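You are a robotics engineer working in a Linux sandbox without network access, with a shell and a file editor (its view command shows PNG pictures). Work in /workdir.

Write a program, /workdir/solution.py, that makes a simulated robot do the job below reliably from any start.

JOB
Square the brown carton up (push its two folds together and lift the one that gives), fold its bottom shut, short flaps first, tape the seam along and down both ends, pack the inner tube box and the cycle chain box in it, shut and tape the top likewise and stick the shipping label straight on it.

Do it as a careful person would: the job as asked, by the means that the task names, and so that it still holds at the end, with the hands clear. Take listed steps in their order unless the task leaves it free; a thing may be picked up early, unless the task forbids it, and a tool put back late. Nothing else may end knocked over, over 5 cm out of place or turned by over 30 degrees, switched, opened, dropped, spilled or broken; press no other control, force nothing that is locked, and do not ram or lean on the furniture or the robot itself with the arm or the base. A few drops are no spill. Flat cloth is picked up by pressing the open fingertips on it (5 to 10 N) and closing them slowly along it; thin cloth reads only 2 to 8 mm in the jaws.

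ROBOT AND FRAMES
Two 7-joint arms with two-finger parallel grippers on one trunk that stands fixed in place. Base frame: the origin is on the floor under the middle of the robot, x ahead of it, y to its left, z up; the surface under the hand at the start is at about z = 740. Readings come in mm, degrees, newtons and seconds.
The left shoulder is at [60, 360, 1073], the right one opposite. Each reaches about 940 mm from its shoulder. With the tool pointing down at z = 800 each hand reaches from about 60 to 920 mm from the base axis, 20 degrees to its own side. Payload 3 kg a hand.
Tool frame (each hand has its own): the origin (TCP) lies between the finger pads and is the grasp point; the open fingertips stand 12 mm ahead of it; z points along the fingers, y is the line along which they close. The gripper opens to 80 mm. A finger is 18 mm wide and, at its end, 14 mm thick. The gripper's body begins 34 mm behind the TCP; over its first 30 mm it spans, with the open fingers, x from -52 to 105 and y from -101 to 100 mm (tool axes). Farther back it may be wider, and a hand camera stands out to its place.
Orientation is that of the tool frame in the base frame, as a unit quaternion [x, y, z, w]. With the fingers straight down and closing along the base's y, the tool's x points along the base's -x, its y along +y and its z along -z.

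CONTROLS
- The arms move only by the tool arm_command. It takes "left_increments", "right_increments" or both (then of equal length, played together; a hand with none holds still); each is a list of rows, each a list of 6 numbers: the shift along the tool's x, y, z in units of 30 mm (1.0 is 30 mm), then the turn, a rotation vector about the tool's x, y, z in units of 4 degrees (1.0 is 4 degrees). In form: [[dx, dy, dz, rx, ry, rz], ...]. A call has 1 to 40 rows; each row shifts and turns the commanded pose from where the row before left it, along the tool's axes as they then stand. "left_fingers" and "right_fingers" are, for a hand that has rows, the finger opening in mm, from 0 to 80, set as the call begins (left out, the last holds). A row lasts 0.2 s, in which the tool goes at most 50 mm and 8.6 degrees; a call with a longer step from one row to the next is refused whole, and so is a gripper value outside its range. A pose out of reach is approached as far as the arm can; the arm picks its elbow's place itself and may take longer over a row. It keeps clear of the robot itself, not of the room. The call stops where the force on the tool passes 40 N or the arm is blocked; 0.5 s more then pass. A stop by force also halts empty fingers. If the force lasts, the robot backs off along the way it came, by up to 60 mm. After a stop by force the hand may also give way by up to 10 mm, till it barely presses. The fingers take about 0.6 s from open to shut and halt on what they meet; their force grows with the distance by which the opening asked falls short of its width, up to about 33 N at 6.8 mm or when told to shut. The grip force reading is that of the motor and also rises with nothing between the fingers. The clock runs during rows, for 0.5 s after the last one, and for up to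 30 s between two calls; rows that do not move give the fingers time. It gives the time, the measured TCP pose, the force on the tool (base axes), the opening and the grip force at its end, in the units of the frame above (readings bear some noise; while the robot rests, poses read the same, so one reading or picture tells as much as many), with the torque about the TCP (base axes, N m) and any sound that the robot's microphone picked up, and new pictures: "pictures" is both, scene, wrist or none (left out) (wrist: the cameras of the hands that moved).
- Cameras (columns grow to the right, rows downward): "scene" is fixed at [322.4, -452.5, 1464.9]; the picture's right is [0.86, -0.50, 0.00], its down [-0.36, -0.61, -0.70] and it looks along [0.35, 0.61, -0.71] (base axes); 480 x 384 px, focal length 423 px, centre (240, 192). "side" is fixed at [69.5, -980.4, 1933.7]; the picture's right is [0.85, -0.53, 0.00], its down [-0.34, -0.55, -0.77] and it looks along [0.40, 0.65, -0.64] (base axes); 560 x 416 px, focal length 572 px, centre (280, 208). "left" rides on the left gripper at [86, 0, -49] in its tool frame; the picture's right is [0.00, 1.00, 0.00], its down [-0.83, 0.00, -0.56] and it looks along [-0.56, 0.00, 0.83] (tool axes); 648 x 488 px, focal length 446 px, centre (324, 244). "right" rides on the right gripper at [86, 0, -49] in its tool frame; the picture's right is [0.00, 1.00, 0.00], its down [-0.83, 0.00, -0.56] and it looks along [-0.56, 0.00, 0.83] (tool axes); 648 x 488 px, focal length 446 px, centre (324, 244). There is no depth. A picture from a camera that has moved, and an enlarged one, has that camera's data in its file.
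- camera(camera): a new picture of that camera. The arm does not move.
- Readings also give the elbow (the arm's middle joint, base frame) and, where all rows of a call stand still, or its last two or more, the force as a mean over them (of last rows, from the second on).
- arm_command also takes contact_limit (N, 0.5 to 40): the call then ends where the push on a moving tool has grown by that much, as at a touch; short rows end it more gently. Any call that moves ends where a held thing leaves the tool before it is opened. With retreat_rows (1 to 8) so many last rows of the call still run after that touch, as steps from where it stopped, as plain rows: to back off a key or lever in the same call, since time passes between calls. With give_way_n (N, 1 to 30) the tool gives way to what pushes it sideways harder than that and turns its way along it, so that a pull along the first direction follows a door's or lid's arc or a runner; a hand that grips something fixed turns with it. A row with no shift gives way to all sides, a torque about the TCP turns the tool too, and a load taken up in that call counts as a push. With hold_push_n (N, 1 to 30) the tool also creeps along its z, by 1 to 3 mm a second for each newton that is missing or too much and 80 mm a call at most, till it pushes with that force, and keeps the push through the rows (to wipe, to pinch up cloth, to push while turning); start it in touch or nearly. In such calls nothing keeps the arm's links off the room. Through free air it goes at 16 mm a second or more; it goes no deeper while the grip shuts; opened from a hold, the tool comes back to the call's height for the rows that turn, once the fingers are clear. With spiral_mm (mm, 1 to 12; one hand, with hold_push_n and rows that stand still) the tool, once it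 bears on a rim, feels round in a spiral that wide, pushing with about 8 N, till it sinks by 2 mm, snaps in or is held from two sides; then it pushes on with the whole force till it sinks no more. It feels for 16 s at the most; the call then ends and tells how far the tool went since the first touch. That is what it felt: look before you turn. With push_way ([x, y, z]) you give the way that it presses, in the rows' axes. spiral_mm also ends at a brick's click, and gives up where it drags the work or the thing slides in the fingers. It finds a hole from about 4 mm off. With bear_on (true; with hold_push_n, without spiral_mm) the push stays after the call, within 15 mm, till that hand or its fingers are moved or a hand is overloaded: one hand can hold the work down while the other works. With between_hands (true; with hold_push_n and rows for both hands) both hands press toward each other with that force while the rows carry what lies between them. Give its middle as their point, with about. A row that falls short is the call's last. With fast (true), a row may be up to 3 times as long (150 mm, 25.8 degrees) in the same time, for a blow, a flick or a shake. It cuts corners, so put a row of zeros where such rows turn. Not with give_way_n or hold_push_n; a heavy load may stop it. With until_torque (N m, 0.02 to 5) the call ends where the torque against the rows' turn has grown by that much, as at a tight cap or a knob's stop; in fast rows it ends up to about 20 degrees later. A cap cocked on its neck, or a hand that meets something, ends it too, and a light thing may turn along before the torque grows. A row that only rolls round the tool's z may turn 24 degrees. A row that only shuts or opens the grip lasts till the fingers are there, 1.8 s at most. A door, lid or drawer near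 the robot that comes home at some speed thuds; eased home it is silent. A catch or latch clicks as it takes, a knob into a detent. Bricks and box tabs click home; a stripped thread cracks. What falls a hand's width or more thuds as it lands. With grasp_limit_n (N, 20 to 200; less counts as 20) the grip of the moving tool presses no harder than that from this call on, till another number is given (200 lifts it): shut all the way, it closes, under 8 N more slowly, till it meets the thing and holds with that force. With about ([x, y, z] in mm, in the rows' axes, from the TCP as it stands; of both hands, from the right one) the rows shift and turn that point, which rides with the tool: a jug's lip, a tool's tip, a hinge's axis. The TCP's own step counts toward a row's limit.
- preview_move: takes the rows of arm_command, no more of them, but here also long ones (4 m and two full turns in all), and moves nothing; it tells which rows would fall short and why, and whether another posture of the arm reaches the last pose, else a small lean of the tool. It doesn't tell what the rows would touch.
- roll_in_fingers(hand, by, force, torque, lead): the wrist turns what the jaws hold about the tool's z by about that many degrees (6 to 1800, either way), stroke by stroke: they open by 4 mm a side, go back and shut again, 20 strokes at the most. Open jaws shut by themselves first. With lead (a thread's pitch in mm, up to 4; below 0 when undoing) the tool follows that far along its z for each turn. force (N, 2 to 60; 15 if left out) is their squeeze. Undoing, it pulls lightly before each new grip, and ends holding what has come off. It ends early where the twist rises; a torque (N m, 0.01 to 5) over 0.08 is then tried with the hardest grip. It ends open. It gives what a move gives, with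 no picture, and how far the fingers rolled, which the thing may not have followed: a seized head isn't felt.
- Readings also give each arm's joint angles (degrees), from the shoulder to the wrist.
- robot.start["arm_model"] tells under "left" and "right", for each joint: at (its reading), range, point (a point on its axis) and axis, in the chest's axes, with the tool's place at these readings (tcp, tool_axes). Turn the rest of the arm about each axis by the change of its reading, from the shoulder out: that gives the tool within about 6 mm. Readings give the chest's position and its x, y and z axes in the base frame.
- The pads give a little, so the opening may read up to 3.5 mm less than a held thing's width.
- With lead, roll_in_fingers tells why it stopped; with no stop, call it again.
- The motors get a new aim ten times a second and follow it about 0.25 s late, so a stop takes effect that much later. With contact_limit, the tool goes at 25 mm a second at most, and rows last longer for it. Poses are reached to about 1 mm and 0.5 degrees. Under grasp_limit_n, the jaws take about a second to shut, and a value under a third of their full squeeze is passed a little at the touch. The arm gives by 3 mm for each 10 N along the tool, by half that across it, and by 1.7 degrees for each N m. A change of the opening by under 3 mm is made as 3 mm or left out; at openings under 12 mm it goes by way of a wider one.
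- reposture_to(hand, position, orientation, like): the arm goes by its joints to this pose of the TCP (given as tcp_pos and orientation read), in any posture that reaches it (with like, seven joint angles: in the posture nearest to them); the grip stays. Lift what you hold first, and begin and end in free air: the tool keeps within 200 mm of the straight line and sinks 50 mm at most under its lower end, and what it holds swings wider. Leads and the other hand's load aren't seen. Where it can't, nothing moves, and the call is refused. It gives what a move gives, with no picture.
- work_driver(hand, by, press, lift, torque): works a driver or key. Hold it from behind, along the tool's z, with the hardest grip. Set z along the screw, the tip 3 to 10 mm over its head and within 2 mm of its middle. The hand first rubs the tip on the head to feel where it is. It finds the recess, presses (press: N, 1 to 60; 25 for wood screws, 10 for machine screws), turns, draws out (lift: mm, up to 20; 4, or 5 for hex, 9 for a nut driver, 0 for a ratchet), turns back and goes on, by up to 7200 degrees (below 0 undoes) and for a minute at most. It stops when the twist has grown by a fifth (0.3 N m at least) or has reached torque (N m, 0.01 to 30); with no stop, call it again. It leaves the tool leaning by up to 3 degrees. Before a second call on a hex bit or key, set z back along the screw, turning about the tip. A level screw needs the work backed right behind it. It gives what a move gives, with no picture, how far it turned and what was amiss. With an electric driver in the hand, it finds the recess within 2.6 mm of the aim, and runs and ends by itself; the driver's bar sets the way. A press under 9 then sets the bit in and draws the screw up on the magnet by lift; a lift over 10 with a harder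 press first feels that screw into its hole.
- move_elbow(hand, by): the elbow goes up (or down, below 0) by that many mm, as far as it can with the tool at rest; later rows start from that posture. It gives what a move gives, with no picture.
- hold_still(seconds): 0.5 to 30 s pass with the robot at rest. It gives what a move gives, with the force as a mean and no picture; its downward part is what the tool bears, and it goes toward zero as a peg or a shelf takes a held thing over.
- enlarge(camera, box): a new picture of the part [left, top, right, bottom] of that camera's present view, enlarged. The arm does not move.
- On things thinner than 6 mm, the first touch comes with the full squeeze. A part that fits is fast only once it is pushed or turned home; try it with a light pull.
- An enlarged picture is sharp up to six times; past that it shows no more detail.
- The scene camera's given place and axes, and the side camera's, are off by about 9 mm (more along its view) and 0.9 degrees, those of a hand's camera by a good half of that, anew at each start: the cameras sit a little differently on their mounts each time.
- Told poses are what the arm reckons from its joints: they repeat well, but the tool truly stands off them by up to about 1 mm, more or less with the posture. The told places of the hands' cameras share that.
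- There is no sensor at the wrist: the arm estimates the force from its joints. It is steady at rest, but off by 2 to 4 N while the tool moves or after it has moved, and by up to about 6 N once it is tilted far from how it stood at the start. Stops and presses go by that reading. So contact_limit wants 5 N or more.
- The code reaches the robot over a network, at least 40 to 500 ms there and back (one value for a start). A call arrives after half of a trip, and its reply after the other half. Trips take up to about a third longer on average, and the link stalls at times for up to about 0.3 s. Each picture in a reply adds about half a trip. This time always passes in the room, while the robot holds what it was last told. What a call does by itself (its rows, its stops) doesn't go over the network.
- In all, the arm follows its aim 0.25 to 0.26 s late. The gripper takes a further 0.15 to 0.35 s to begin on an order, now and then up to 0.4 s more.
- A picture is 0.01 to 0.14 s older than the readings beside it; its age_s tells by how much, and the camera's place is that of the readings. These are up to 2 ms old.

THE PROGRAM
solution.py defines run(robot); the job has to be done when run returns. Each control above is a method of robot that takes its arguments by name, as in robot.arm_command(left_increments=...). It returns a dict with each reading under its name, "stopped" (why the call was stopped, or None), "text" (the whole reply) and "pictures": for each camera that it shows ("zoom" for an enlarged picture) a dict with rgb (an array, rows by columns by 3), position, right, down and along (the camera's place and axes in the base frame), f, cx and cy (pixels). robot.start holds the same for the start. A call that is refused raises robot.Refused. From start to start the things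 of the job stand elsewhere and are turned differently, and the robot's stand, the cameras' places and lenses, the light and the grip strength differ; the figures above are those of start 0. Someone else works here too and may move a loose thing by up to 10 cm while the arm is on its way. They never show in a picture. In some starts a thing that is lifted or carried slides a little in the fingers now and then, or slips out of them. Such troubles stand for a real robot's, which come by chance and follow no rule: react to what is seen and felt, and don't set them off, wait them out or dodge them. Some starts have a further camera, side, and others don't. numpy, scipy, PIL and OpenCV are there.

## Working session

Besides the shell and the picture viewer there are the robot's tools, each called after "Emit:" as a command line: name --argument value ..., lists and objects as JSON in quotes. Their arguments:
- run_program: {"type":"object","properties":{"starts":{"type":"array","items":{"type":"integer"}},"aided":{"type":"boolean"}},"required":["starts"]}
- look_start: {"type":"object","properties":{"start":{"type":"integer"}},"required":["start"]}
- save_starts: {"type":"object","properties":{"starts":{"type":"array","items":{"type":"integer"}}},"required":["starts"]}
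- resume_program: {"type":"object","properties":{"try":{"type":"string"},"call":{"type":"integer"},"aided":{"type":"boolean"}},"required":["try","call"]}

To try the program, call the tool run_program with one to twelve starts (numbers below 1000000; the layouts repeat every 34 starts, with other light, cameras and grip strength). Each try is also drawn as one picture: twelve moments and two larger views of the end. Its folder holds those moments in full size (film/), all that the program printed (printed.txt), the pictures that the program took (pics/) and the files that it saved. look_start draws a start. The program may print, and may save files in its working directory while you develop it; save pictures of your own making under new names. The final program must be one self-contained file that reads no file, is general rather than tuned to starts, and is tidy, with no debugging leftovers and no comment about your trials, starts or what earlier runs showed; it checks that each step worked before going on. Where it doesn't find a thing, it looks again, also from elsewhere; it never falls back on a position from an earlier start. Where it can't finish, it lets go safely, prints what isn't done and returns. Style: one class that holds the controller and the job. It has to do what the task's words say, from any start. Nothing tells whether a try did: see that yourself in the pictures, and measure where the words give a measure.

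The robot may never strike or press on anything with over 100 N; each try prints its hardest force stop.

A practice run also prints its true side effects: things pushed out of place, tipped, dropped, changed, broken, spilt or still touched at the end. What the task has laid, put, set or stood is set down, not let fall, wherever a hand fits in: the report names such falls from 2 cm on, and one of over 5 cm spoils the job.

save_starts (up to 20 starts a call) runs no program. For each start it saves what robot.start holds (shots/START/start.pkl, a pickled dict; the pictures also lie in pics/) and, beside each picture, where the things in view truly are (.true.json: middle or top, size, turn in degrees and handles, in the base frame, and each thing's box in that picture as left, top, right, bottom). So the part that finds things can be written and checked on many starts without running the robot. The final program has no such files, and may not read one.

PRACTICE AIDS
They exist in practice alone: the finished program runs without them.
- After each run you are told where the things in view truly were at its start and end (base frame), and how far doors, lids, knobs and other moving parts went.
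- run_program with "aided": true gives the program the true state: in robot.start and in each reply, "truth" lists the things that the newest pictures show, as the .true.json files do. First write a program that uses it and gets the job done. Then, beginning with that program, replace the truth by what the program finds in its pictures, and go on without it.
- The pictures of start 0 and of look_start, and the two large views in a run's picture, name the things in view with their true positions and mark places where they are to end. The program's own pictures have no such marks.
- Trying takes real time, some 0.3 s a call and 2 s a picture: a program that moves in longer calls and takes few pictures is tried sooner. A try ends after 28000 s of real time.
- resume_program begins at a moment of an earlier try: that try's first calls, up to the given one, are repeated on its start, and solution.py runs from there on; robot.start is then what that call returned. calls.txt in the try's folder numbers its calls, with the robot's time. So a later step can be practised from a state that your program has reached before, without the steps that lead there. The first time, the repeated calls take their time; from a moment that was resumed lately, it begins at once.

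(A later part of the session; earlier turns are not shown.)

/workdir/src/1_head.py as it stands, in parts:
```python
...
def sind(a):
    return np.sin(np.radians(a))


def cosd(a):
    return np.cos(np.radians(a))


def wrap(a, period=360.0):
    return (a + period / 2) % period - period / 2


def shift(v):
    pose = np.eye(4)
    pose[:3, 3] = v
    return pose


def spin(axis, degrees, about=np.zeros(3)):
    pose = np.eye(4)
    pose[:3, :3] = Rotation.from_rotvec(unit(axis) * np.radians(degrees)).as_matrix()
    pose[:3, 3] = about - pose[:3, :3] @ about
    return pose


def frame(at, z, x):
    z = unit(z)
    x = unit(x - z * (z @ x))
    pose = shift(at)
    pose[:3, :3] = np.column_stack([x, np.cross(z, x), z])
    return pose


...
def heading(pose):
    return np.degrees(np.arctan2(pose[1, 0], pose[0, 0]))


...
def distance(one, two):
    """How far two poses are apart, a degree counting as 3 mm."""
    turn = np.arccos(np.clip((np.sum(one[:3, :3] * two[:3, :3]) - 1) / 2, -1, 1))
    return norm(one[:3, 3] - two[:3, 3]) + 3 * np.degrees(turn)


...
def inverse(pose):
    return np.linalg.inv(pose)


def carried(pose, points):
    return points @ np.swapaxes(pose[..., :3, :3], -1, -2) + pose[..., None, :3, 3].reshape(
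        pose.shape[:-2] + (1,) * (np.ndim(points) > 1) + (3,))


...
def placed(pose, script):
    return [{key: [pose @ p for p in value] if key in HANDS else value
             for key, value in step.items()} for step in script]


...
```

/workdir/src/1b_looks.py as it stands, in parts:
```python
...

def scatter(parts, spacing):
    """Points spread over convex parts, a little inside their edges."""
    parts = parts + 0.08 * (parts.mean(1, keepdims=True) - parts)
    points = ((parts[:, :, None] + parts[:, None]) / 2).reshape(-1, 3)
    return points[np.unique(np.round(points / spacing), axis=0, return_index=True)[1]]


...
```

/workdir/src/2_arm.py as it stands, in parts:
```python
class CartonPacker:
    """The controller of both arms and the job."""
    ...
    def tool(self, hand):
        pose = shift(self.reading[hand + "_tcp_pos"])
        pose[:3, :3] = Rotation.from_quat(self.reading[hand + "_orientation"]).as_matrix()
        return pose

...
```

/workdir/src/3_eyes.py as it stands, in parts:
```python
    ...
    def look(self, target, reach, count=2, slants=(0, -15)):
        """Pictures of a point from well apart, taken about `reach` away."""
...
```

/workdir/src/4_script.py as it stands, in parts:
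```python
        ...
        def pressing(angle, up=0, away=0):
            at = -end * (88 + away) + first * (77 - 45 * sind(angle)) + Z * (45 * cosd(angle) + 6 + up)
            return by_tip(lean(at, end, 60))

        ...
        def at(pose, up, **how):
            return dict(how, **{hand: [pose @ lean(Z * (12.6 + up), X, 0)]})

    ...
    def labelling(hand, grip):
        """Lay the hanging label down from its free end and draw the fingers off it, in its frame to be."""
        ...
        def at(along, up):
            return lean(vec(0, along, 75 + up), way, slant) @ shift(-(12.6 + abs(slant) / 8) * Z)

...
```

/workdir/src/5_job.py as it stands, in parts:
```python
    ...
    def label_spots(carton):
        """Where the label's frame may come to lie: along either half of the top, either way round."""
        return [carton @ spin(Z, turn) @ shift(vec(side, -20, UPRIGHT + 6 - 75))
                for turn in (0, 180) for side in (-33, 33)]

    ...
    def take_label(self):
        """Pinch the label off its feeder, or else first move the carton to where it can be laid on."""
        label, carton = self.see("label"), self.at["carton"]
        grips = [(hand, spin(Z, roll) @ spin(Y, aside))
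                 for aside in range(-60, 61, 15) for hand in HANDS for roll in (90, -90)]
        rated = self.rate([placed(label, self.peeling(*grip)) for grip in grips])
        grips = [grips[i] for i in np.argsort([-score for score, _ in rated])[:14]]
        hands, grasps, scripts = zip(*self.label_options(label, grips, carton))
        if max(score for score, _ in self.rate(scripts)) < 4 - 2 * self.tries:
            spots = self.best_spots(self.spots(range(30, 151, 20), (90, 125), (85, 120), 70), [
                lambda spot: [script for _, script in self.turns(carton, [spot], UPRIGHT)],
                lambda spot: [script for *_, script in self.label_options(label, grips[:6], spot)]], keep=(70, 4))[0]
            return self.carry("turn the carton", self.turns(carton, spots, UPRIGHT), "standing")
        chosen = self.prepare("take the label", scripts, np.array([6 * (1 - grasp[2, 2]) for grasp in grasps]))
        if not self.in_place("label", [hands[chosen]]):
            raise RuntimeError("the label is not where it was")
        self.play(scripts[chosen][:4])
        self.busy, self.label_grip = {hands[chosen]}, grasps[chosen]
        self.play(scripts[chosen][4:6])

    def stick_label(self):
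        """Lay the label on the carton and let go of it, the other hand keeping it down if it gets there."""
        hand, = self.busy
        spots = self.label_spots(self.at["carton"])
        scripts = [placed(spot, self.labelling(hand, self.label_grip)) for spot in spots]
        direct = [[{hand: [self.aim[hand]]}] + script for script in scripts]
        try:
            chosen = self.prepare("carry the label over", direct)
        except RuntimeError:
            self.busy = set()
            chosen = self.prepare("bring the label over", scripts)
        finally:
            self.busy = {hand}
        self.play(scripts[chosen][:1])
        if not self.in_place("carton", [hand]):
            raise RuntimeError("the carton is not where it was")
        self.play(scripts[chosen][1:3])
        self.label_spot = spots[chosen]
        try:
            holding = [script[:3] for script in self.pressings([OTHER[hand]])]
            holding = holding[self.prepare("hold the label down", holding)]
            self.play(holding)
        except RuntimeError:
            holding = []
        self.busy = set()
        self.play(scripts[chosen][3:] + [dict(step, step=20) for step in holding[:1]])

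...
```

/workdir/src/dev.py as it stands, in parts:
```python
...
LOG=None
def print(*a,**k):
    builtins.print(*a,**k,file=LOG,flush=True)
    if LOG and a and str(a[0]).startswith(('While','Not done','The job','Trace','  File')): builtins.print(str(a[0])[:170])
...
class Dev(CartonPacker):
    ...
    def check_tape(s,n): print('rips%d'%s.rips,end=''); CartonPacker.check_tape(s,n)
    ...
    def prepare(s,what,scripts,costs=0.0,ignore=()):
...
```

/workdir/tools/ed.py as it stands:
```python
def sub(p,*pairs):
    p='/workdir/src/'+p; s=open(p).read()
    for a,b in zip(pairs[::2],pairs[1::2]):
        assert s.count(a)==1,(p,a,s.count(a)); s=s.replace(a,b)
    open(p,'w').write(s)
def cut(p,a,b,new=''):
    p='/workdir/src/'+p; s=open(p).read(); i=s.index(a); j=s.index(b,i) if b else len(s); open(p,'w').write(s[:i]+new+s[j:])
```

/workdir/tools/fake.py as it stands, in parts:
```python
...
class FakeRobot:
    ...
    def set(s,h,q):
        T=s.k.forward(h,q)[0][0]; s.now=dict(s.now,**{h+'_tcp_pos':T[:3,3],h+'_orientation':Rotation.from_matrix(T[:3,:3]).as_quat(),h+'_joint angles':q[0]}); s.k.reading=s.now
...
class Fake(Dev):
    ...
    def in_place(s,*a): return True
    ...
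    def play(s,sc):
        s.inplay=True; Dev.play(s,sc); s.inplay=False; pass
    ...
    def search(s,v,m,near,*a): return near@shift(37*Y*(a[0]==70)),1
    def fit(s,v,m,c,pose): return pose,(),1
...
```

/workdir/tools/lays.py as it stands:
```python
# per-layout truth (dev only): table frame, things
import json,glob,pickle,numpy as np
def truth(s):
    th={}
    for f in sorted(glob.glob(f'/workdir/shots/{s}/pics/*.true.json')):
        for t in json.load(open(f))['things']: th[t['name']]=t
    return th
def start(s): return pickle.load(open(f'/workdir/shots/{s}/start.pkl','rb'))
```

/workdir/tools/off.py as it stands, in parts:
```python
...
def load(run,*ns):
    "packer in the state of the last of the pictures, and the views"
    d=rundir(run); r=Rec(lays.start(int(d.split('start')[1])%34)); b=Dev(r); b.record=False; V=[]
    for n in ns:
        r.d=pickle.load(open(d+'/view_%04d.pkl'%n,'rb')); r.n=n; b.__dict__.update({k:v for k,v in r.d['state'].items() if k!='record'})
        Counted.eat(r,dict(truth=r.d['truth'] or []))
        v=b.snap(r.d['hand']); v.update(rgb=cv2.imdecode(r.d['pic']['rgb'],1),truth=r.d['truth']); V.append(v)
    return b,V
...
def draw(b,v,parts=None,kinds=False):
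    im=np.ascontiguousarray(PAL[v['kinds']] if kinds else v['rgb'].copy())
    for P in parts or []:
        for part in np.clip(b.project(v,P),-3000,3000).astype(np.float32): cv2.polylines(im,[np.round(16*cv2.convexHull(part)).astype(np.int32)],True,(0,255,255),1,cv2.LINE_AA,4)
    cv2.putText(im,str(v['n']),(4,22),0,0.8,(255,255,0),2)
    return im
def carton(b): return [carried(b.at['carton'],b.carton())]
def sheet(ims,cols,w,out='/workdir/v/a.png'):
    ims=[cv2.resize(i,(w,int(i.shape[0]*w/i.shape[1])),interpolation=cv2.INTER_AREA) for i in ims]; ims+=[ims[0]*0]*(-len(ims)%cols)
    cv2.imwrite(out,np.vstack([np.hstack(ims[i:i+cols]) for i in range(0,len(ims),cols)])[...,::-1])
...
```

```bash
cd /workdir && cat src/dev.py tools/build.py tools/off.py tools/ed.py; cat tools/fake.py; nproc; ls; ls runs 2>/dev/null | tail -20
```

```text
# ======================= development harness =======================
import pickle, base64, time, traceback, zlib
np.set_printoptions(precision=1, suppress=True, linewidth=170)
import builtins
LOG=None
def print(*a,**k):
    builtins.print(*a,**k,file=LOG,flush=True)
    if LOG and a and str(a[0]).startswith(('While','Not done','The job','Trace','  File')): builtins.print(str(a[0])[:170])
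def xyz(T): return '(%.0f,%.0f|%.1f)'%(*T[:2,3],heading(T))
class Counted:
    def __init__(s,r,n=0): s.r=r; s.n=n; s.start=r.start; s.Refused=r.Refused; s.truth={}; s.last=None; s.eat(r.start)
    def eat(s,a):
        for t in a.get('truth',[]): s.truth[t['name'].replace('brown carton ','').replace('brown carton','carton')]=dict(t,n=s.n)
    def __getattr__(s,k):
        def f(**kw):
            s.n+=1; a=getattr(s.r,k)(**kw)
            if a.get('pictures'): s.eat(a); s.last=a
            return a
        return f
TRUE={'tape gun':'red tape gun','label':'shipping label'}
class Dev(CartonPacker):
    verbose=1; stop_at=None; record=True
    def state(s): return {k:v for k,v in s.__dict__.items() if k not in('robot','reading','verbose','stop_at')}
    def save(s,tag):
        pickle.dump((s.robot.n,s.state(),s.robot.truth),open('ck_%s.pkl'%tag,'wb'))
    def show(s,tag=''):
        print(tag,'#%d'%s.robot.n,*['%s %s F%s o%.0f'%(h[0].upper(),np.round(s.tool(h)[:3,3]).astype(int),np.round(s.force(h)).astype(int),s.opening(h)) for h in HANDS],s.rips or '')
    def move(s,**k):
        try: CartonPacker.move(s,**k)
        except RuntimeError: s.show('   !stop'); raise
        if s.verbose>1: s.show('   '+''.join('%s%s'%(h[0],np.round(s.aim[h][:3,3]-s.tool(h)[:3,3]).astype(int)) for h in HANDS if h in k))
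    def push(s,hand,force,way,before):
        f0=(before-s.force(hand))@way; o=CartonPacker.push(s,hand,force,way,before); print('[%s %.0f>%.0f %+.0fmm]'%(hand[0],f0,(before-s.force(hand))@way,o[:3,3]@way),end=''); return o
    def check_tape(s,n): print('rips%d'%s.rips,end=''); CartonPacker.check_tape(s,n)
    def snap(s,hand):
        v=CartonPacker.snap(s,hand); v['n']=s.robot.n
        if s.record:
            p=s.robot.last['pictures'][hand]
            pickle.dump(dict(hand=hand,n=s.robot.n,pic={k:(cv2.imencode('.png',x)[1] if k=='rgb' else x) for k,x in p.items()},reading={k:x for k,x in s.reading.items() if k not in('pictures','text','truth')},truth=s.robot.last.get('truth'),state={k:x for k,x in s.state().items() if k not in('arms','random')}),open('view_%04d.pkl'%s.robot.n,'wb'))
        return v
    def prepare(s,what,scripts,costs=0.0,ignore=()):
        t=time.process_time(); rate=s.rate; got=[]
        def spy(*a,**k):
            r=rate(*a,**k); got.append(r); return r
        s.rate=spy
        try: i=CartonPacker.prepare(s,what,scripts,costs,ignore)
        except RuntimeError: print('  FAILED',what,np.sort([x for x,_ in got[0]])[::-1][:5]); s.why(scripts[np.argmax([x for x,_ in got[0]])],ignore); raise
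        finally: del s.rate
        if s.verbose: print('  %s: %d/%d score %.0f #%d'%(what,i,len(scripts),got[0][i][0],s.robot.n),end=' ')
        return i
    def why(s,script,ignore=('carton',)):
        line=timeline(script); best={}
        for h,w in line.items():
            held=np.vstack([s.hand_balls(h)]); c=carried(w,held[:,:3]); o=h+':'
            for k,pl in {**{k:[v] for k,v in s.room.items()},**s.things}.items():
                g=s.gap(c,held[:,3],pl)
                if k not in ignore and g.min()<25: o+=' %s %.0f@%d'%(k,g.min(),g.argmin())
            f=s.postures(h,[w],40,list(s.room)+list(s.things),(np.zeros((1,3)),vec(0)))[0]
            if f:
                sc,q=f[0]; a=s.arms[h]; m=np.minimum(q-a['low'],a['high']-q); m[:,3]=np.minimum(m[:,3],q[:,3]-35); k,j=np.unravel_index(m.argmin(),m.shape); g=s.own_gap(*s.balls(h,q))
                o+=' | arm %.0f q%d %.0f@%d/%d own %.0f@%d miss %.0f'%(sc,j+1,m.min(),k,len(w),g.min(),g.argmin(),norm(s.forward(h,q)[0][:,:3,3]-w[:,:3,3]).max()); best[h]=q
            else: o+=' | no posture'
            print('   ',o)
        if len(best)==2:
            g=s.apart(*(s.balls(h,q) for h,q in best.items())); L=16; g[:,L:,L:]=99; print('    pair %.0f'%g.min(),np.unravel_index(g.argmin(),g.shape))
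    def true_carton(s,n0):
        T={k:t for k,t in s.robot.truth.items() if t['n']>n0}
        if not T: return ''
        P=carried(s.at['carton'],s.carton()); C=P.mean(1); e=[]
        for k,t in T.items():
            if k=='carton' or k.endswith('wall'): d=t['centre']-C[:4]; e.append(d[norm(d).argmin()])
        return ' err %s'%np.mean(e,0) if e else '' , ' '.join('%s=%.0f'%(''.join(w[0] if w!='back' else 'K' for w in n.split()),t['now']) for n,t in sorted(T.items()) if 'now' in t and ('flap' not in n or 2<abs(t['now'])<88) and n not in ('back wall',))
    def find_carton(s,views,guesses,radius,turn):
        q=CartonPacker.find_carton(s,views,guesses,radius,turn)
        print('\n    C q%.2f'%q,s.attitude,xyz(s.at['carton']),'sh %.0f'%s.shear,np.round(s.flaps).astype(int),*s.true_carton(min(v['n'] for v in views)-1),'#%d'%s.robot.n); return q
    def find(s,name,views,near,radius,turn=180):
        ok=CartonPacker.find(s,name,views,near,radius,turn); t=s.robot.truth.get(TRUE.get(name,name))
        if not ok: print('<%s?>'%name,end='')
        elif t: T=place(*t['centre'][:2],t['yaw']); print('<%s %s %.1f>'%(name[:5],(inverse(T)@s.at[name])[:2,3],wrap(heading(s.at[name])-heading(T),180 if name in GOODS else 360)),end='')
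        return ok
    def edges(s,view,parts,colours,reach):
        r=CartonPacker.edges(s,view,parts,colours,reach)
        if reach==10: print('{%d/%d}'%(len(r[0][0]),r[1]),end='')
        return r
    def next_step(s):
        r=CartonPacker.next_step(s)
        if r and getattr(s,'told',None)!=s.robot.n:
            s.told=s.robot.n; s.save(s.robot.n); print('== %s #%d t%.0f cpu%.0f'%(r[0],s.robot.n,s.reading['clock'],time.process_time()))
            if s.stop_at and s.stop_at in r[0]: raise KeyboardInterrupt
        return r
    def survey(s):
        if 'carton' not in s.at: CartonPacker.survey(s)
def run(robot):
    global LOG
    r=Counted(robot); LOG=None if globals().get('LOUD') else open('log.txt','w')
    if 'arm_model' not in r.start: r.start=dict(pickle.loads(zlib.decompress(base64.b64decode(START))),**r.start)
    if STATE:
        r.n,d,tr=pickle.loads(zlib.decompress(base64.b64decode(STATE))); r.truth=dict(tr,**r.truth)
        if 'left_tcp_pos' not in r.start: r.start=dict(r.start,**robot.hold_still(seconds=0.5)); r.n+=1
    b=Dev(r)
    if STATE: b.__dict__.update(d); b.told=None; b.load={h:GUN_BALLS if len(v) else NO_BALLS for h,v in b.load.items()}
    try: main(b)
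    except KeyboardInterrupt: pass
    except Exception:
        print(''.join(traceback.format_exc().splitlines(True)[-9:])[-900:]); b.show(); print(b.reading['text'][-300:]); r.camera(camera='side')
#!/usr/bin/env python3
# build.py [RUN:TAG]  -> dev solution.py ;  build.py final
import sys,glob,pickle,zlib,base64,re
src=''.join(open(f).read() for f in sorted(glob.glob('/workdir/src/[0-9]*.py')))
if sys.argv[1:]==['final']: open('/workdir/solution.py','w').write(src); sys.exit()
enc=lambda b:repr(base64.b64encode(zlib.compress(b)))
state='None'; s=9
if len(sys.argv)>1:
    r,tag=sys.argv[1].split(':'); d=sorted(glob.glob(f'/workdir/runs/{r}_*'))[0]; s=int(d.split('start')[1])%34
    b=open(glob.glob(f'{d}/**/ck_{tag}.pkl',recursive=True)[0],'rb').read(); state=enc(b); print('resume',d.split('/')[-1],'call',pickle.loads(b)[0])
st=pickle.load(open(f'/workdir/shots/{s}/start.pkl','rb'))
open('/workdir/solution.py','w').write(src+open('/workdir/src/dev.py').read()+'STATE=%s\nSTART=%s\n'%(state,enc(pickle.dumps({k:st[k] for k in('arm_model','chest position')})))+open('/workdir/exp.py').read())
# offline harness: recorded view_NNNN.pkl -> views
import sys,glob,os,pickle,time
os.environ['OMP_NUM_THREADS']=os.environ['OPENBLAS_NUM_THREADS']='1'
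sys.path.insert(0,'/workdir/tools')
import lays
exec(''.join(open(f).read() for f in sorted(glob.glob('/workdir/src/[0-9]*.py')))+open('/workdir/src/dev.py').read())
class Rec:
    class Refused(Exception): pass
    def __init__(s,start): s.start=start; s.d=None; s.truth={}; s.n=0
    def hold_still(s,**k): return dict(s.d['reading'],text='')
    def camera(s,camera): return {'pictures':{camera:dict(s.d['pic'],rgb=cv2.imdecode(s.d['pic']['rgb'],1))}}
def rundir(run): return sorted(glob.glob('/workdir/runs/%s*'%(run if '_' in str(run) else '%03d_'%int(run))))[0]
def numbers(run): return sorted(int(f[-8:-4]) for f in glob.glob(rundir(run)+'/view_*.pkl'))
def load(run,*ns):
    "packer in the state of the last of the pictures, and the views"
    d=rundir(run); r=Rec(lays.start(int(d.split('start')[1])%34)); b=Dev(r); b.record=False; V=[]
    for n in ns:
        r.d=pickle.load(open(d+'/view_%04d.pkl'%n,'rb')); r.n=n; b.__dict__.update({k:v for k,v in r.d['state'].items() if k!='record'})
        Counted.eat(r,dict(truth=r.d['truth'] or []))
        v=b.snap(r.d['hand']); v.update(rgb=cv2.imdecode(r.d['pic']['rgb'],1),truth=r.d['truth']); V.append(v)
    return b,V
PAL=np.array([[40,120,40],[230,230,230],[170,120,60],[255,140,0],[230,0,0],[0,60,255],[20,20,20],[120,0,120],[255,255,0],[0,255,255]],np.uint8)
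def draw(b,v,parts=None,kinds=False):
    im=np.ascontiguousarray(PAL[v['kinds']] if kinds else v['rgb'].copy())
    for P in parts or []:
        for part in np.clip(b.project(v,P),-3000,3000).astype(np.float32): cv2.polylines(im,[np.round(16*cv2.convexHull(part)).astype(np.int32)],True,(0,255,255),1,cv2.LINE_AA,4)
    cv2.putText(im,str(v['n']),(4,22),0,0.8,(255,255,0),2)
    return im
def carton(b): return [carried(b.at['carton'],b.carton())]
def sheet(ims,cols,w,out='/workdir/v/a.png'):
    ims=[cv2.resize(i,(w,int(i.shape[0]*w/i.shape[1])),interpolation=cv2.INTER_AREA) for i in ims]; ims+=[ims[0]*0]*(-len(ims)%cols)
    cv2.imwrite(out,np.vstack([np.hstack(ims[i:i+cols]) for i in range(0,len(ims),cols)])[...,::-1])
if __name__=='__main__':
    # off.py run cols width n n n ...   (k suffix = class map)
    ims=[]
    for a in sys.argv[4:]:
        b,V=load(sys.argv[1],int(a.rstrip('kp'))); ims.append(draw(b,V[0],None if 'p' in a or 'carton' not in b.at else carton(b)+[carried(b.at[k],getattr(b,'looks',LOOKS)[k]['outline']) for k in b.things if k in LOOKS and k!='leaflet'],'k' in a))
    sheet(ims,int(sys.argv[2]),int(sys.argv[3]))
def sub(p,*pairs):
    p='/workdir/src/'+p; s=open(p).read()
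    for a,b in zip(pairs[::2],pairs[1::2]):
        assert s.count(a)==1,(p,a,s.count(a)); s=s.replace(a,b)
    open(p,'w').write(s)
def cut(p,a,b,new=''):
    p='/workdir/src/'+p; s=open(p).read(); i=s.index(a); j=s.index(b,i) if b else len(s); open(p,'w').write(s[:i]+new+s[j:])
# kinematics-only robot: fake.py layouts...  (runs the planning of the whole job with perfect outcomes)
import sys,glob,os,io,contextlib
os.environ['OMP_NUM_THREADS']=os.environ['OPENBLAS_NUM_THREADS']='1'
sys.path.insert(0,'/workdir/tools')
import lays
exec(''.join(open(f).read() for f in sorted(glob.glob('/workdir/src/[0-9]*.py')))+open('/workdir/src/dev.py').read())
class FakeRobot:
    class Refused(Exception): pass
    def __init__(s,n): s.start=lays.start(n); s.now={k:v for k,v in s.start.items() if k!='pictures'}; s.now['text']=''; s.k=CartonPacker(s); s.n=0
    def set(s,h,q):
        T=s.k.forward(h,q)[0][0]; s.now=dict(s.now,**{h+'_tcp_pos':T[:3,3],h+'_orientation':Rotation.from_matrix(T[:3,:3]).as_quat(),h+'_joint angles':q[0]}); s.k.reading=s.now
    def arm_command(s,**kw):
        s.n+=1
        for h in HANDS:
            if h+'_increments' in kw:
                T=s.k.tool(h); q=s.k.joints(h)[None]
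                for r in np.array(kw[h+'_increments']):
                    D=shift(r[:3]*30); D[:3,:3]=Rotation.from_rotvec(r[3:]*4,degrees=True).as_matrix(); T=T@D
                    if r.any(): q,e=s.k.solve(h,T,q,2); assert e[0]<3,'fell short'
                s.set(h,s.k.solve(h,T,q,4)[0]); s.now[h+'_opening']=max(3,kw.get(h+'_fingers',s.now[h+'_opening']))
        return s.now
    def reposture_to(s,hand,like,**k): s.n+=1; s.set(hand,np.array([like])); return s.now
    def hold_still(s,**k): return s.now
    def camera(s,**k): return s.now
class Fake(Dev):
    def snap(s,hand): s.robot.n+=2; return hand
    def survey(s): s.look(s.bench,490,4)
    def follow_others(s,v): pass
    def in_place(s,*a): return True
    def push(s,*a): return np.eye(4)
    def save(s,t): pass
    def check_tape(s,n): pass
    def holds(s,h): return s.asked[h]==0 and (s.inplay or s.load[h] is GUN_BALLS)
    inplay=False
    def play(s,sc):
        s.inplay=True; Dev.play(s,sc); s.inplay=False; pass
    def find(s,name,views,near,*a):
        s.mark(name,near); s.log+='' if len(views)>1 or a[0]==70 else ' [1view]'; return True
    def search(s,v,m,near,*a): return near@shift(37*Y*(a[0]==70)),1
    def fit(s,v,m,c,pose): return pose,(),1
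    def find_carton(s,views,*a):
        P=s.at['carton']
        if s.attitude=='standing' and abs(wrap(heading(P)-40))>90: P=P@spin(Z,180)
        s.expect(P); s.log+='' if len(views)>1 else ' [1view]'
        if s.tab(P) not in s.log[-70:]: s.log+=' '+s.tab(P)
        return 1
    def next_step(s): return CartonPacker.next_step(s)
    def tab(s,P): return '(%.0f,%.0f|%.0f)'%(*(inverse(s.table)@P)[:2,3],heading(P))
    def prepare(s,what,*a,**k):
        f=io.StringIO()
        try:
            with contextlib.redirect_stdout(f): i=Dev.prepare(s,what,*a,**k)
        except RuntimeError:
            if what[:5] in('hold ','carry'): s.log+=' no-'+what[:5]; raise
            s.log+=f.getvalue().strip(); raise KeyboardInterrupt
        sc=float(f.getvalue().split('score')[-1].split()[0])
        if sc<LOW: s.log+=' %s:%.0f'%(what[:4].strip(),sc)
        return i
LOW=int(os.environ.get('LOW',99))
BASE={1:(-425,-525),3:(-425,-575),6:(-425,-525),8:(-375,-525),18:(-425,-525),23:(-425,-525),32:(-475,-525)}
def make(n):
    T=lays.truth(n); b=Fake(FakeRobot(n)); b.log=''
    if 'red tape gun' in T: g=T['red tape gun']; F=place(*g['centre'][:2],g['yaw']-5)@shift(vec(-227,758,0))
    else: F=place(*-vec(*BASE[n]),0)
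    b.table=F; big=lambda lo,hi:block(F,lo,hi)
    b.room['left']=big((-3e3,8,0),(3e3,99,3e3))[[4]]; b.room['back']=big((708,0,0),(999,1,1))[[3]]; b.edge=-big((13,0,0),(99,1,1))[3]
    L=F@shift(vec(457,-440,0))@spin(Z,-2)
    b.room['leaflet']=np.vstack([block(L@spin(Y,35),(-3,-280,0),(300,280,325))[[1,3,4]],[[0,0,1,1010]]])
    for k in ('inner tube box','cycle chain box','label','tape gun'):
        t=T.get(TRUE.get(k,k)) or dict(centre=carried(F,vec(227,-758,29)),yaw=heading(F)+5); b.mark(k,place(*t['centre'][:2],t['yaw']))
    c=T['brown carton inside']; b.expect(place(*c['top'][:2],c['yaw'])@shift(vec(75,40,0))); b.bench=b.at['carton'][:3,3]
    return b
def one(n):
    b=make(n); t=time.process_time(); f=io.StringIO()
    try:
        with contextlib.redirect_stdout(f): b.run()
    except KeyboardInterrupt: pass
    except Exception as e: b.log+=' !! '+''.join(traceback.format_exc().splitlines(True)[-5:])
    return '%d #%d %.0fs%s %s'%(n,b.robot.n,time.process_time()-t,b.log,f.getvalue().strip().replace('The job is done.','OK'))
if __name__=='__main__':
    from multiprocessing import Pool
    for r in Pool(2).imap(one,[int(a) for a in sys.argv[1:]] or range(34)): print(r,flush=True)
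2
exp.py
exp_pack.py
kin.py
lib0.py
pics
runs
shots
solution.py
src
src_w6
start0
tools
v
053_start9
054_start9
055_start9
056_start9
057_start9
058_start9
059_start9
060_start9
061_start9
062_start9
063_start9
064_start9
065_start0
065_start12
065_start29
065_start3
066_start9
067_start0
067_start29
067_start9
```

```bash
cd /workdir && python3 - <<'E'
import sys; sys.path.insert(0,'tools')
from ed import *
sub('1b_looks.py','''def scatter(parts''','''def hanging_label(sag):
    """The label in strips as it hangs from the fingers: y runs along it from the pinch, z out of its face."""
    along = np.linspace(0, 1, 6)[:, None]
    middle = 112 * along * Y - sag * along ** 2 * Z
    return np.array([[at + side * X for at in ends for side in (-38, 38)] for ends in zip(middle, middle[1:])])


def scatter(parts''')
sub('5_job.py','''        grips = [(hand, spin(Z, roll) @ spin(Y, aside))
''','''        grips = [(hand, shift((12.6 - 12.6 * cosd(aside) - 9.5 * sind(abs(aside))) * Z) @ spin(Z, roll) @ spin(Y, aside))
''')
cut('5_job.py','    def stick_label(self):','        try:\n            holding = [','''    def hover_label(self, hand):
        """Bring the label over the carton; gives its spot there and the rest of the script."""
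        spots = self.label_spots(self.at["carton"])
        scripts = [placed(spot, self.labelling(hand, self.label_grip)) for spot in spots]
        direct = [[{hand: [self.aim[hand]]}] + script for script in scripts]
        try:
            chosen = self.prepare("carry the label over", direct, np.array([
                distance(self.aim[hand], script[0][hand][0]) / 40 for script in scripts]))
        except RuntimeError:
            self.busy = set()
            chosen = self.prepare("bring the label over", scripts)
        finally:
            self.busy = {hand}
        self.play(scripts[chosen][:1])
        return spots[chosen], scripts[chosen][1:]

    def see_twist(self, hand):
        """Take note of how the label has turned in the fingers."""
        pinch = self.tool(hand) @ inverse(self.label_grip) @ frame(np.zeros(3), X, Y)
        views = self.look(carried(pinch, 60 * Y), 380, 1)
        pose = self.search(views, [(scatter(hanging_label(28), 12), ("white",))], pinch, 0, 36)[0]
        pose, _, share = self.fit(views, hanging_label, ("white",), pose, [28], [10])
        if share > 0.5:
            self.label_grip = spin(X, -heading(inverse(pinch) @ pose)) @ self.label_grip

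    def stick_label(self):
        """Lay the label on the carton and let go of it, the other hand keeping it down if it gets there."""
        hand, = self.busy
        self.hover_label(hand)
        self.see_twist(hand)
        spot, script = self.hover_label(hand)
        if not self.in_place("carton", [hand]):
            raise RuntimeError("the carton is not where it was")
        self.play(script[:2])
        self.label_spot = spot
''')
sub('5_job.py','''[script[:3] for script in self.pressings''','''[pressing[:3] for pressing in self.pressings''',
'self.play(scripts[chosen][3:] + [dict(step, step=20)','self.play(script[2:] + [dict(step, step=20)')
sub('dev.py','''    def edges(s,view''','''    def fit(s,views,model,colours,pose,*a,**k):
        r=CartonPacker.fit(s,views,model,colours,pose,*a,**k)
        if model is hanging_label:
            h,=s.busy; D=inverse(s.tool(h)@inverse(s.label_grip)@frame(np.zeros(3),X,Y))@r[0]; print('\\n    TWIST %.1f'%heading(D),D[:3,3],'sag',r[1],'share %.2f'%r[2],'#%d'%s.robot.n)
        return r
    def press_label(s):
        CartonPacker.press_label(s); t=s.robot.truth.get('shipping label'); print('LABEL %.1f'%wrap(heading(s.label_spot)-heading(s.at['carton']),180),carried(inverse(s.at['carton']),s.label_spot[:3,3]),t and t.get('yaw'))
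    def edges(s,view''')
s=open('tools/fake.py').read().replace("    def check_tape(s,n): pass\n","    def check_tape(s,n): pass\n    def see_twist(s,h): s.log+='' if len(s.look(carried(s.tool(h)@inverse(s.label_grip),60*Z),380,1))>1 else ' [notwist]'\n    def press_label(s): CartonPacker.press_label(s)\n")
open('tools/fake.py','w').write(s)
E
grep -n "stick\|carry the label\|bring the label" -A2 runs/067_start9/printed.txt | head -30; ls runs/067_start9 | tr '\n' ' ' | cut -c1-1500; (LOW=5 timeout 550 python3 tools/fake.py 17 19 24 27 0 9)
```

```text
77:== sticking the label on #650 t1451 cpu140
78:  carry the label over: 3/4 score 7 #653 {169/169}  hold the label down: 2/4 score 2 #660 [r 26>11 -7mm]== pressing the label down #670 t1498 cpu140
79-  press the label down: 4/8 score 20 #679 [r 8>12 +1mm][r 16>12 -2mm][r 10>10 +0mm][r 8>11 +1mm][r 12>12 +0mm]The job is done.
calls.txt ck_112.pkl ck_151.pkl ck_172.pkl ck_236.pkl ck_297.pkl ck_320.pkl ck_340.pkl ck_35.pkl ck_368.pkl ck_396.pkl ck_427.pkl ck_446.pkl ck_483.pkl ck_505.pkl ck_52.pkl ck_529.pkl ck_563.pkl ck_626.pkl ck_650.pkl ck_670.pkl ck_71.pkl ck_92.pkl film film.png pics printed.txt solution.py view_0004.pkl view_0007.pkl view_0010.pkl view_0013.pkl view_0016.pkl view_0019.pkl view_0026.pkl view_0028.pkl view_0031.pkl view_0035.pkl view_0039.pkl view_0041.pkl view_0050.pkl view_0052.pkl view_0056.pkl view_0058.pkl view_0069.pkl view_0071.pkl view_0077.pkl view_0090.pkl view_0092.pkl view_0097.pkl view_0099.pkl view_0110.pkl view_0112.pkl view_0117.pkl view_0119.pkl view_0149.pkl view_0151.pkl view_0156.pkl view_0158.pkl view_0170.pkl view_0172.pkl view_0177.pkl view_0179.pkl view_0184.pkl view_0193.pkl view_0229.pkl view_0234.pkl view_0236.pkl view_0242.pkl view_0244.pkl view_0250.pkl view_0258.pkl view_0290.pkl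 view_0295.pkl view_0297.pkl view_0302.pkl view_0304.pkl view_0318.pkl view_0320.pkl view_0326.pkl view_0338.pkl view_0340.pkl view_0344.pkl view_0348.pkl view_0351.pkl view_0361.pkl view_0366.pkl view_0368.pkl view_0371.pkl view_0374.pkl view_0379.pkl view_0394.pkl view_0396.pkl view_0399.pkl view_0405.pkl view_0411.pkl view_0421.pkl view_0425.pkl view_0427.pkl view_0432.pkl view_0434.pkl view_0444.pkl view_0446.pkl view_0452.pkl view_0454.pkl view_0481.pkl view_0483.pkl view_0488.pkl view_0490.pkl view_0503.pkl view_0505.pkl view_0512.pkl view_0514.pkl view_0517.pkl view_Traceback (most recent call last):
  File "/workdir/tools/fake.py", line 84, in <module>
    for r in Pool(2).imap(one,[int(a) for a in sys.argv[1:]] or range(34)): print(r,flush=True)
                                                                            ~~~~~^^^^^^^^^^^^^^
  File "<string>", line 1761, in print
TypeError: print() got multiple values for keyword argument 'flush'
```

```bash
cd /workdir && sed -i 's/: print(r,flush=True)/: builtins.print(r,flush=True)/' tools/fake.py && python3 - <<'E'
s=open('/workdir/src/dev.py').read()
s=s.replace("builtins.print(*a,**k,file=LOG,flush=True)","builtins.print(*a,**k,file=LOG or sys.stdout,flush=True)").replace("import builtins","import builtins, sys")
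open('/workdir/src/dev.py','w').write(s)
E
(LOW=5 timeout 570 python3 tools/fake.py 17 19 24 27 0 9)
```

```text
17 #451 123s (261,-425|-112) (231,-498|-112) (245,-505|-15) (245,-465|85) (198,-453|110) (125,-465|0) (165,-545|115) hold:4 While packing the inner tube box, there is no room on the table; looking again.
OK
19 #467 110s (198,-499|-136) (141,-554|-136) (99,-475|0) (195,-515|85) (268,-503|110) (195,-475|85) OK
24 #473 75s (90,-481|-136) squa:2 (88,-560|-136) (169,-413|0) fold:3 (169,-413|85) (165,-454|70) pack:1 (169,-470|85) tape:3 no-hold  OK
27 #456 79s (109,-464|-127) squa:1 (120,-542|-127) (159,-385|0) fold:4 (161,-441|85) (165,-454|70) (159,-441|0) (169,-413|85) [1view] no-hold  OK
0 #442 110s (198,-497|-136) (141,-552|-136) (185,-505|-15) (145,-465|85) (142,-465|90) (105,-505|0) (141,-505|85) take:4 hold:4 OK
9 #451 114s (211,-475|-136) (154,-530|-136) (115,-475|0) (195,-515|85) (142,-435|90) (115,-515|0) pack:1 (195,-475|85) OK
```

```bash
cd /workdir && cat exp.py && python3 tools/build.py 067_start9:650 2>&1 | tail -3 || true; sed -i "s#d=sorted(glob.glob(f'/workdir/runs/{r}_\*'))\[0\]#d=sorted(glob.glob(f'/workdir/runs/{r}'+('' if '_' in r else '_*')))[0]#" tools/build.py; python3 tools/build.py 067_start9:650
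```

```text
def main(b):
    b.run()
    r,tag=sys.argv[1].split(':'); d=sorted(glob.glob(f'/workdir/runs/{r}_*'))[0]; s=int(d.split('start')[1])%34
                                    ~~~~~~~~~~~~~~~~~~~~~~~~~~~~~~~~~~~~~~~~~^^^
IndexError: list index out of range
resume 067_start9 call 650
```

Emit:
resume_program --try "067_start9" --call 650 --aided true

```text
start 9: the program ran to its end; ended at 1590 s after 77 calls; force stops 2, the hardest at 45 N; side effects: none; picture: runs/068_start9/film.png
truly, at the start (base frame, mm): brown carton middle [578.0, 195.0, 742.0], turned -90.0 degrees; inner tube box middle [561.0, 505.0, 764.0], turned -116.0 degrees; brown carton inside top [538.0, 195.0, 818.0], turned -90.0 degrees; cycle chain box middle [463.0, 425.0, 756.0], turned -95.0 degrees; shipping label middle [683.0, 435.0, 815.0], turned -90.0 degrees; brown carton back bottom flap middle [494.0, 45.0, 751.0], turned to 0.0 degrees (shut 90.0, open 0.0); brown carton back wall middle [578.0, 45.0, 751.0], turned to 178.0 degrees (shut 90.0, open 0.0); brown carton front bottom flap middle [494.0, 195.0, 742.0], turned to 0.0 degrees (shut 90.0, open 0.0); brown carton left bottom flap middle [498.0, 230.0, 748.0], turned to 0.0 degrees (shut 90.0, open 0.0); brown carton left wall middle [578.0, 230.0, 748.0], turned to 2.0 degrees (shut 90.0, open 0.0); brown carton back top flap middle [662.0, 45.0, 751.0], turned to 0.0 degrees (shut 90.0, open 0.0); brown carton front top flap middle [662.0, 195.0, 742.0], turned to 0.0 degrees (shut 90.0, open 0.0); red tape gun middle [602.0, -183.0, 769.0], turned 5.0 degrees; brown carton left top flap middle [658.0, 230.0, 748.0], turned to 0.0 degrees (shut 90.0, open 0.0)
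truly, at the end (base frame, mm): brown carton middle [569.0, -19.0, 787.0], turned -178.0 degrees; inner tube box middle [537.0, 56.0, 771.0], turned -90.0 degrees; brown carton inside top [567.0, 57.0, 748.0], turned -178.0 degrees; cycle chain box middle [599.0, 55.0, 762.0], turned -88.0 degrees; shipping label middle [559.0, 23.0, 835.0], turned -90.0 degrees; brown carton right top flap middle [497.0, 54.0, 829.0], turned to 90.0 degrees (shut 90.0, open 0.0); brown carton front top flap middle [568.0, 19.0, 833.0], turned to 90.3 degrees (shut 90.0, open 0.0); brown carton back top flap middle [572.0, 96.0, 833.0], turned to 90.2 degrees (shut 90.0, open 0.0); brown carton right wall middle [458.0, 54.0, 787.0], turned to 92.4 degrees (shut 90.0, open 0.0); brown carton left top flap middle [644.0, 61.0, 829.0], turned to 90.0 degrees (shut 90.0, open 0.0); brown carton back wall middle [571.0, 134.0, 787.0], turned to 87.6 degrees (shut 90.0, open 0.0); brown carton front bottom flap middle [568.0, 19.0, 742.0], turned to 90.0 degrees (shut 90.0, open 0.0); brown carton back bottom flap middle [572.0, 96.0, 742.0], turned to 90.0 degrees (shut 90.0, open 0.0); brown carton left wall middle [682.0, 60.0, 787.0], turned to 92.4 degrees (shut 90.0, open 0.0); brown carton left bottom flap middle [644.0, 61.0, 745.0], turned to 89.7 degrees (shut 90.0, open 0.0)
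truly, parts that move: brown carton back bottom flap turns from 90 (shut) to 0 (open) degrees: 0 at the start, -2.1 to 90.3 on the way, 90 at the end; brown carton back wall turns from 90 (shut) to 0 (open) degrees: 178 at the start, 45 to 178 on the way, 87.6 at the end; brown carton front bottom flap turns from 90 (shut) to 0 (open) degrees: 0 at the start, -0.1 to 90.3 on the way, 90 at the end; brown carton left bottom flap turns from 90 (shut) to 0 (open) degrees: 0 at the start, 0 to 115.6 on the way, 89.7 at the end; brown carton left wall turns from 90 (shut) to 0 (open) degrees: 2 at the start, 2 to 135 on the way, 92.4 at the end; brown carton back top flap turns from 90 (shut) to 0 (open) degrees: 0 at the start, -1.8 to 90.3 on the way, 90.2 at the end; brown carton front top flap turns from 90 (shut) to 0 (open) degrees: 0 at the start, -1.5 to 90.3 on the way, 90.3 at the end; brown carton left top flap turns from 90 (shut) to 0 (open) degrees: 0 at the start, 0 to 116.2 on the way, 90 at the end
While sticking the label on, the carton is not where it was; looking again.
The job is done.
```

```bash
cd /workdir && cat runs/068_start9/log.txt; ls runs/068_start9 | tr '\n' ' '
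```

```text
== sticking the label on #650 t1461 cpu1
  carry the label over: 3/4 score 7 #651 
    TWIST 1.8 [5.7 4.3 4.5] sag [18.2] share 0.48 #657
  carry the label over: 3/4 score 5 #657 {60/159}While sticking the label on, the carton is not where it was; looking again.
<tape gun?>
    C q0.84 standing (570,58|91.3) sh 88 [90 90 90 90]  err [-0.3 -0.6 -0.2] lw=92 rw=92 #668
== sticking the label on #668 t1488 cpu2
  carry the label over: 3/4 score 5 #668 
    TWIST 3.8 [ 4.1 11.6  2.3] sag [22.1] share 0.74 #674
  carry the label over: 3/4 score 8 #675 {165/165}  hold the label down: 2/4 score 4 #681 [r 11>11 +0mm]== pressing the label down #689 t1528 cpu3
  press the label down: 4/8 score 20 #700 [r 12>12 +0mm][r 12>12 +0mm][r 12>12 +0mm][r 14>12 -1mm][r 9>9 +0mm]LABEL -1.0 [-36.1  13.2  20. ] -90.0
The job is done.
calls.txt ck_650.pkl ck_668.pkl ck_689.pkl film film.png log.txt pics printed.txt solution.py view_0655.pkl view_0657.pkl view_0660.pkl view_0663.pkl view_0666.pkl view_0668.pkl view_0672.pkl view_0674.pkl view_0678.pkl view_0696.pkl view_0698.pkl view_0725.pkl view_0727.pkl 
```

```bash
cd /workdir && cat > /tmp/tw.py <<'E'
import sys; sys.argv=['x']
exec(open('/workdir/tools/off.py').read().split("if __name__")[0])
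ims=[]
for ns in ((655,657),(672,674)):
    b,V=load('068_start9',*ns); hand,=b.busy
    pinch=b.tool(hand)@inverse(b.label_grip)@frame(np.zeros(3),X,Y)
    pose=b.search(V,[(scatter(hanging_label(28),12),("white",))],pinch,0,36)[0]
    pose,n,share=b.fit(V,hanging_label,("white",),pose,[28],[10])
    for v in V: ims.append(draw(b,v,[carried(pose,hanging_label(*n))]))
b,V=load('068_start9',660); ims.append(draw(b,V[0],carton(b))); ims.append(draw(b,V[0],carton(b),True))
sheet(ims,2,600)
E
python3 /tmp/tw.py
```

```text
    TWIST 1.9 [5.8 4.3 4.6] sag [18.3] share 0.48 #657

    TWIST 3.4 [ 5.5 11.8  4.7] sag [24.9] share 0.68 #674
```

View /workdir/v/a.png

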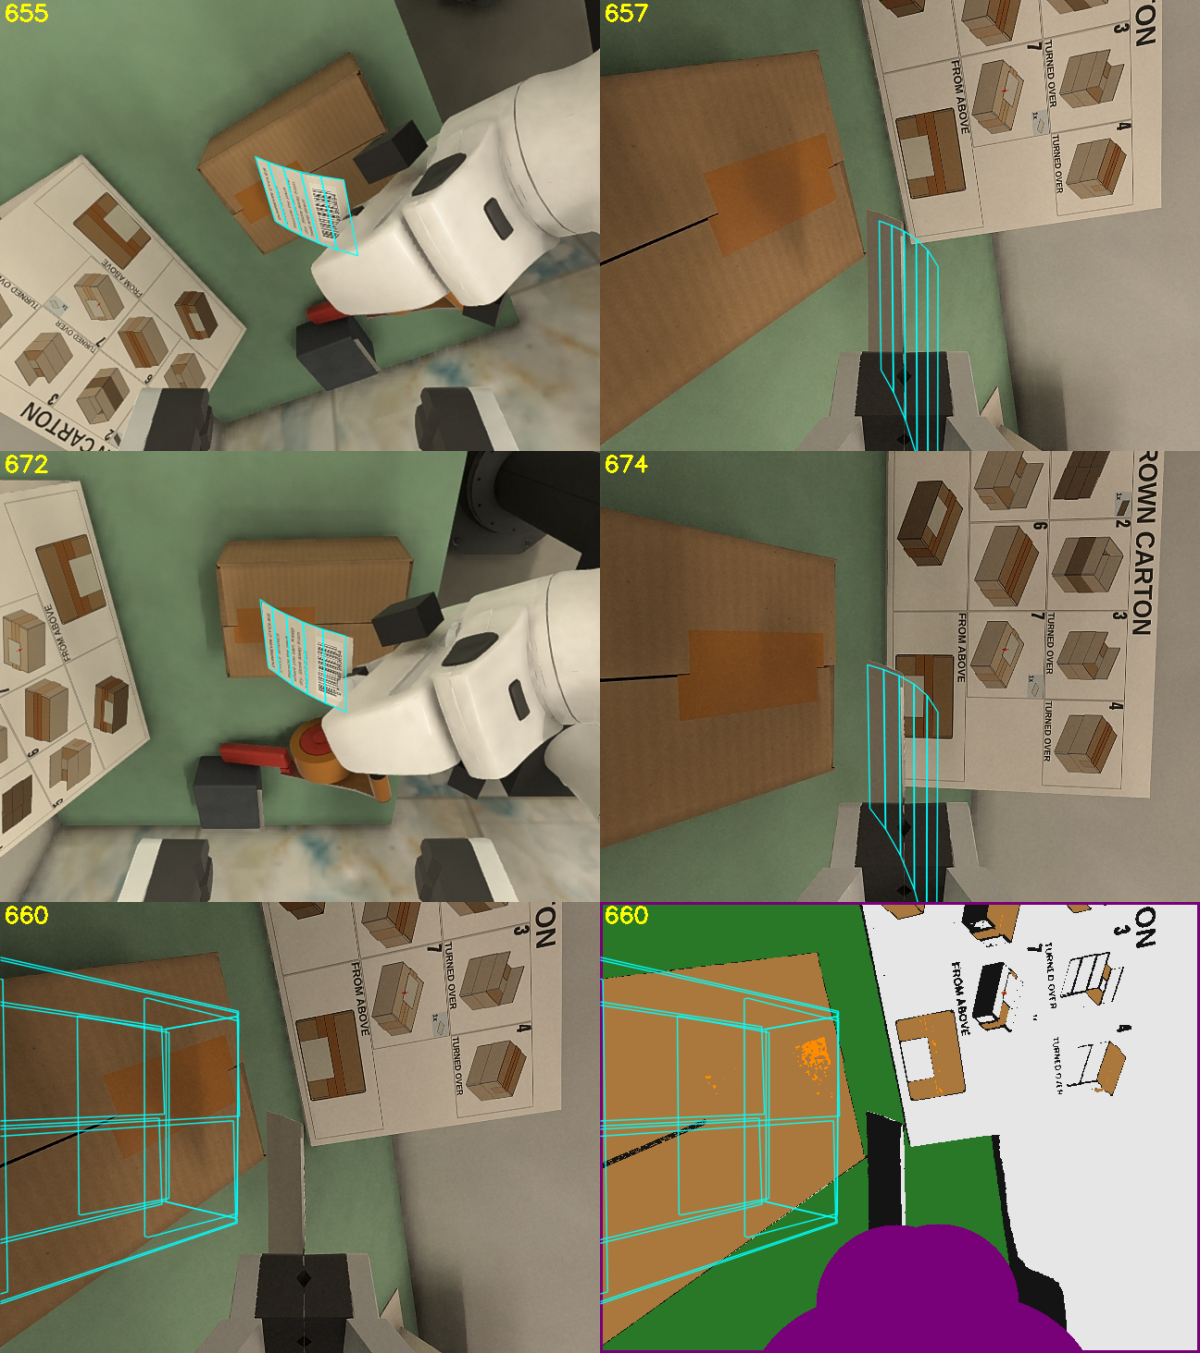

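```bash
cd /workdir && cat runs/067_start9/printed.txt | tail -22 | cut -c1-260; ls runs/067_start9/view_06* runs/067_start9/view_07*| xargs -n1 basename | tr '\n' ' '; python3 tools/off.py 067_start9 3 430 624p 626p 648p 650p 655p 677p
```

```text
While taping the top, a move fell short: stopped in row 22 (left hand): the held thing left the tool; the commanded pose is now the measured one; looking again.

    C q0.38 standing (574,16|-20.9) sh 93 [ 91 -15  51  85]  err [-11.9  10.7  -0.2] Ktf=53 ftf=52 lw=92 rw=92 #505

    C q0.95 standing (555,59|71.5) sh 88 [54 53 84 86]  err [-0.6  0.3 -0.2] Ktf=53 ftf=52 lw=92 rw=92 #505
== taping the top #505 t1175 cpu132
<tape  [-2.3  1. ] 0.1>  take the tape gun: 0/1 score 20 #515 {137/144}   !stop #521 L [607 -34 991] F[ 1 -1  0] o36 R [ 566 -204  880] F[ 1  1 -2] o0 18
While taping the top, a move fell short: stopped in row 6 (right hand): the held thing left the tool; the commanded pose is now the measured one; looking again.

    C q0.85 standing (554,59|71.8) sh 87 [54 54 83 87]  err [ 0.   0.2 -0.2] Ktf=53 ftf=52 lw=92 rw=92 #529
== putting the tape gun back #529 t1218 cpu134
<tape  [-0.8 -3.1] -0.3><tape  [-1.3 -3.5] -0.5>  take the tape gun: 0/1 score 20 #542 {119/135}  put the tape gun back: 0/1 score 20 #551 {145/149}
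    C q0.94 standing (554,59|71.7) sh 88 [55 53 79 88]  err [ 0.2  0.1 -0.2] Ktf=53 ftf=52 lw=92 rw=92 #563
== taping the top #563 t1273 cpu135
<tape  [-1.2 -0.4] 1.0>  take the tape gun: 0/1 score 20 #573 {139/149}  tape the seam: 0/9 score 3 #582 {273/277}[l 15>20 +2mm][r 6>7 +1mm][r 6>8 +2mm][l 29>24 -2mm][r 1>6 +9mm]  put the tape gun back: 0/1 score 18 #613 {147/149}
    C q0.88 standing (555,58|71.5) sh 88 [90 90 90 90]  err [-0.3  0.6 -0.2] lw=92 rw=92 #626
== taking the label #626 t1408 cpu138
<label [0.8 0.1] -0.0>  take the label: 3/56 score 6 #634 {78/84}
    C q0.85 standing (555,58|71.6) sh 88 [90 90 90 90]  err [-0.5  0.7 -0.2] lw=92 rw=92 #650
== sticking the label on #650 t1451 cpu140
  carry the label over: 3/4 score 7 #653 {169/169}  hold the label down: 2/4 score 2 #660 [r 26>11 -7mm]== pressing the label down #670 t1498 cpu140
  press the label down: 4/8 score 20 #679 [r 8>12 +1mm][r 16>12 -2mm][r 10>10 +0mm][r 8>11 +1mm][r 12>12 +0mm]The job is done.
view_0619.pkl view_0624.pkl view_0626.pkl view_0629.pkl view_0632.pkl view_0636.pkl view_0644.pkl view_0648.pkl view_0650.pkl view_0656.pkl view_0674.pkl view_0676.pkl view_0706.pkl view_0708.pkl Traceback (most recent call last):
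  File "/workdir/tools/off.py", line 37, in <module>
    b,V=load(sys.argv[1],int(a.rstrip('kp'))); ims.append(draw(b,V[0],None if 'p' in a or 'carton' not in b.at else carton(b)+[carried(b.at[k],getattr(b,'looks',LOOKS)[k]['outline']) for k in b.things if k in LOOKS and k!='leaflet'],'k' in a))
        ~~~~^^^^^^^^^^^^^^^^^^^^^^^^^^^^^^^^^
  File "/workdir/tools/off.py", line 18, in load
    r.d=pickle.load(open(d+'/view_%04d.pkl'%n,'rb')); r.n=n; b.__dict__.update({k:v for k,v in r.d['state'].items() if k!='record'})
                    ~~~~^^^^^^^^^^^^^^^^^^^^^^^^^^^
FileNotFoundError: [Errno 2] No such file or directory: '/workdir/runs/067_start9/view_0655.pkl'
```

```bash
cd /workdir && python3 tools/off.py 067_start9 3 430 624p 626p 656p 674p 706p 708p; diff <(sed -n 560,655p runs/067_start9/calls.txt | cut -c1-100) <(sed -n 560,655p runs/068_start9/calls.txt | cut -c1-100) | head -10; sed -n 583,612p runs/067_start9/calls.txt | cut -c1-200
```

```text
1,96c1,96
< 560 1271.3 s camera
< 561 1272.8 s hold_still
< 562 1273.1 s camera
< 563 1276.8 s reposture_to
< 564 1279.5 s reposture_to
< 565 1282.1 s reposture_to
< 566 1283.4 s hold_still
< 567 1283.7 s camera
< 568 1285.1 s hold_still
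583 1314.3 s camera
584 1316.1 s arm_command
585 1319.5 s arm_command
586 1320.5 s arm_command
587 1323.2 s arm_command
588 1325.6 s arm_command
589 1326.7 s arm_command
590 1329.2 s arm_command
591 1333.0 s arm_command
592 1334.6 s arm_command
593 1335.7 s arm_command
594 1337.9 s arm_command
595 1342.9 s arm_command
596 1351.7 s arm_command
597 1354.6 s arm_command
598 1358.0 s arm_command
599 1360.0 s arm_command
600 1361.0 s arm_command
601 1364.4 s arm_command
602 1366.2 s arm_command
603 1367.2 s arm_command
604 1368.2 s arm_command
605 1369.3 s arm_command
606 1370.3 s arm_command
607 1371.3 s arm_command
608 1373.9 s arm_command
609 1376.7 s arm_command
610 1380.7 s arm_command
611 1384.3 s reposture_to
612 1387.6 s reposture_to
```

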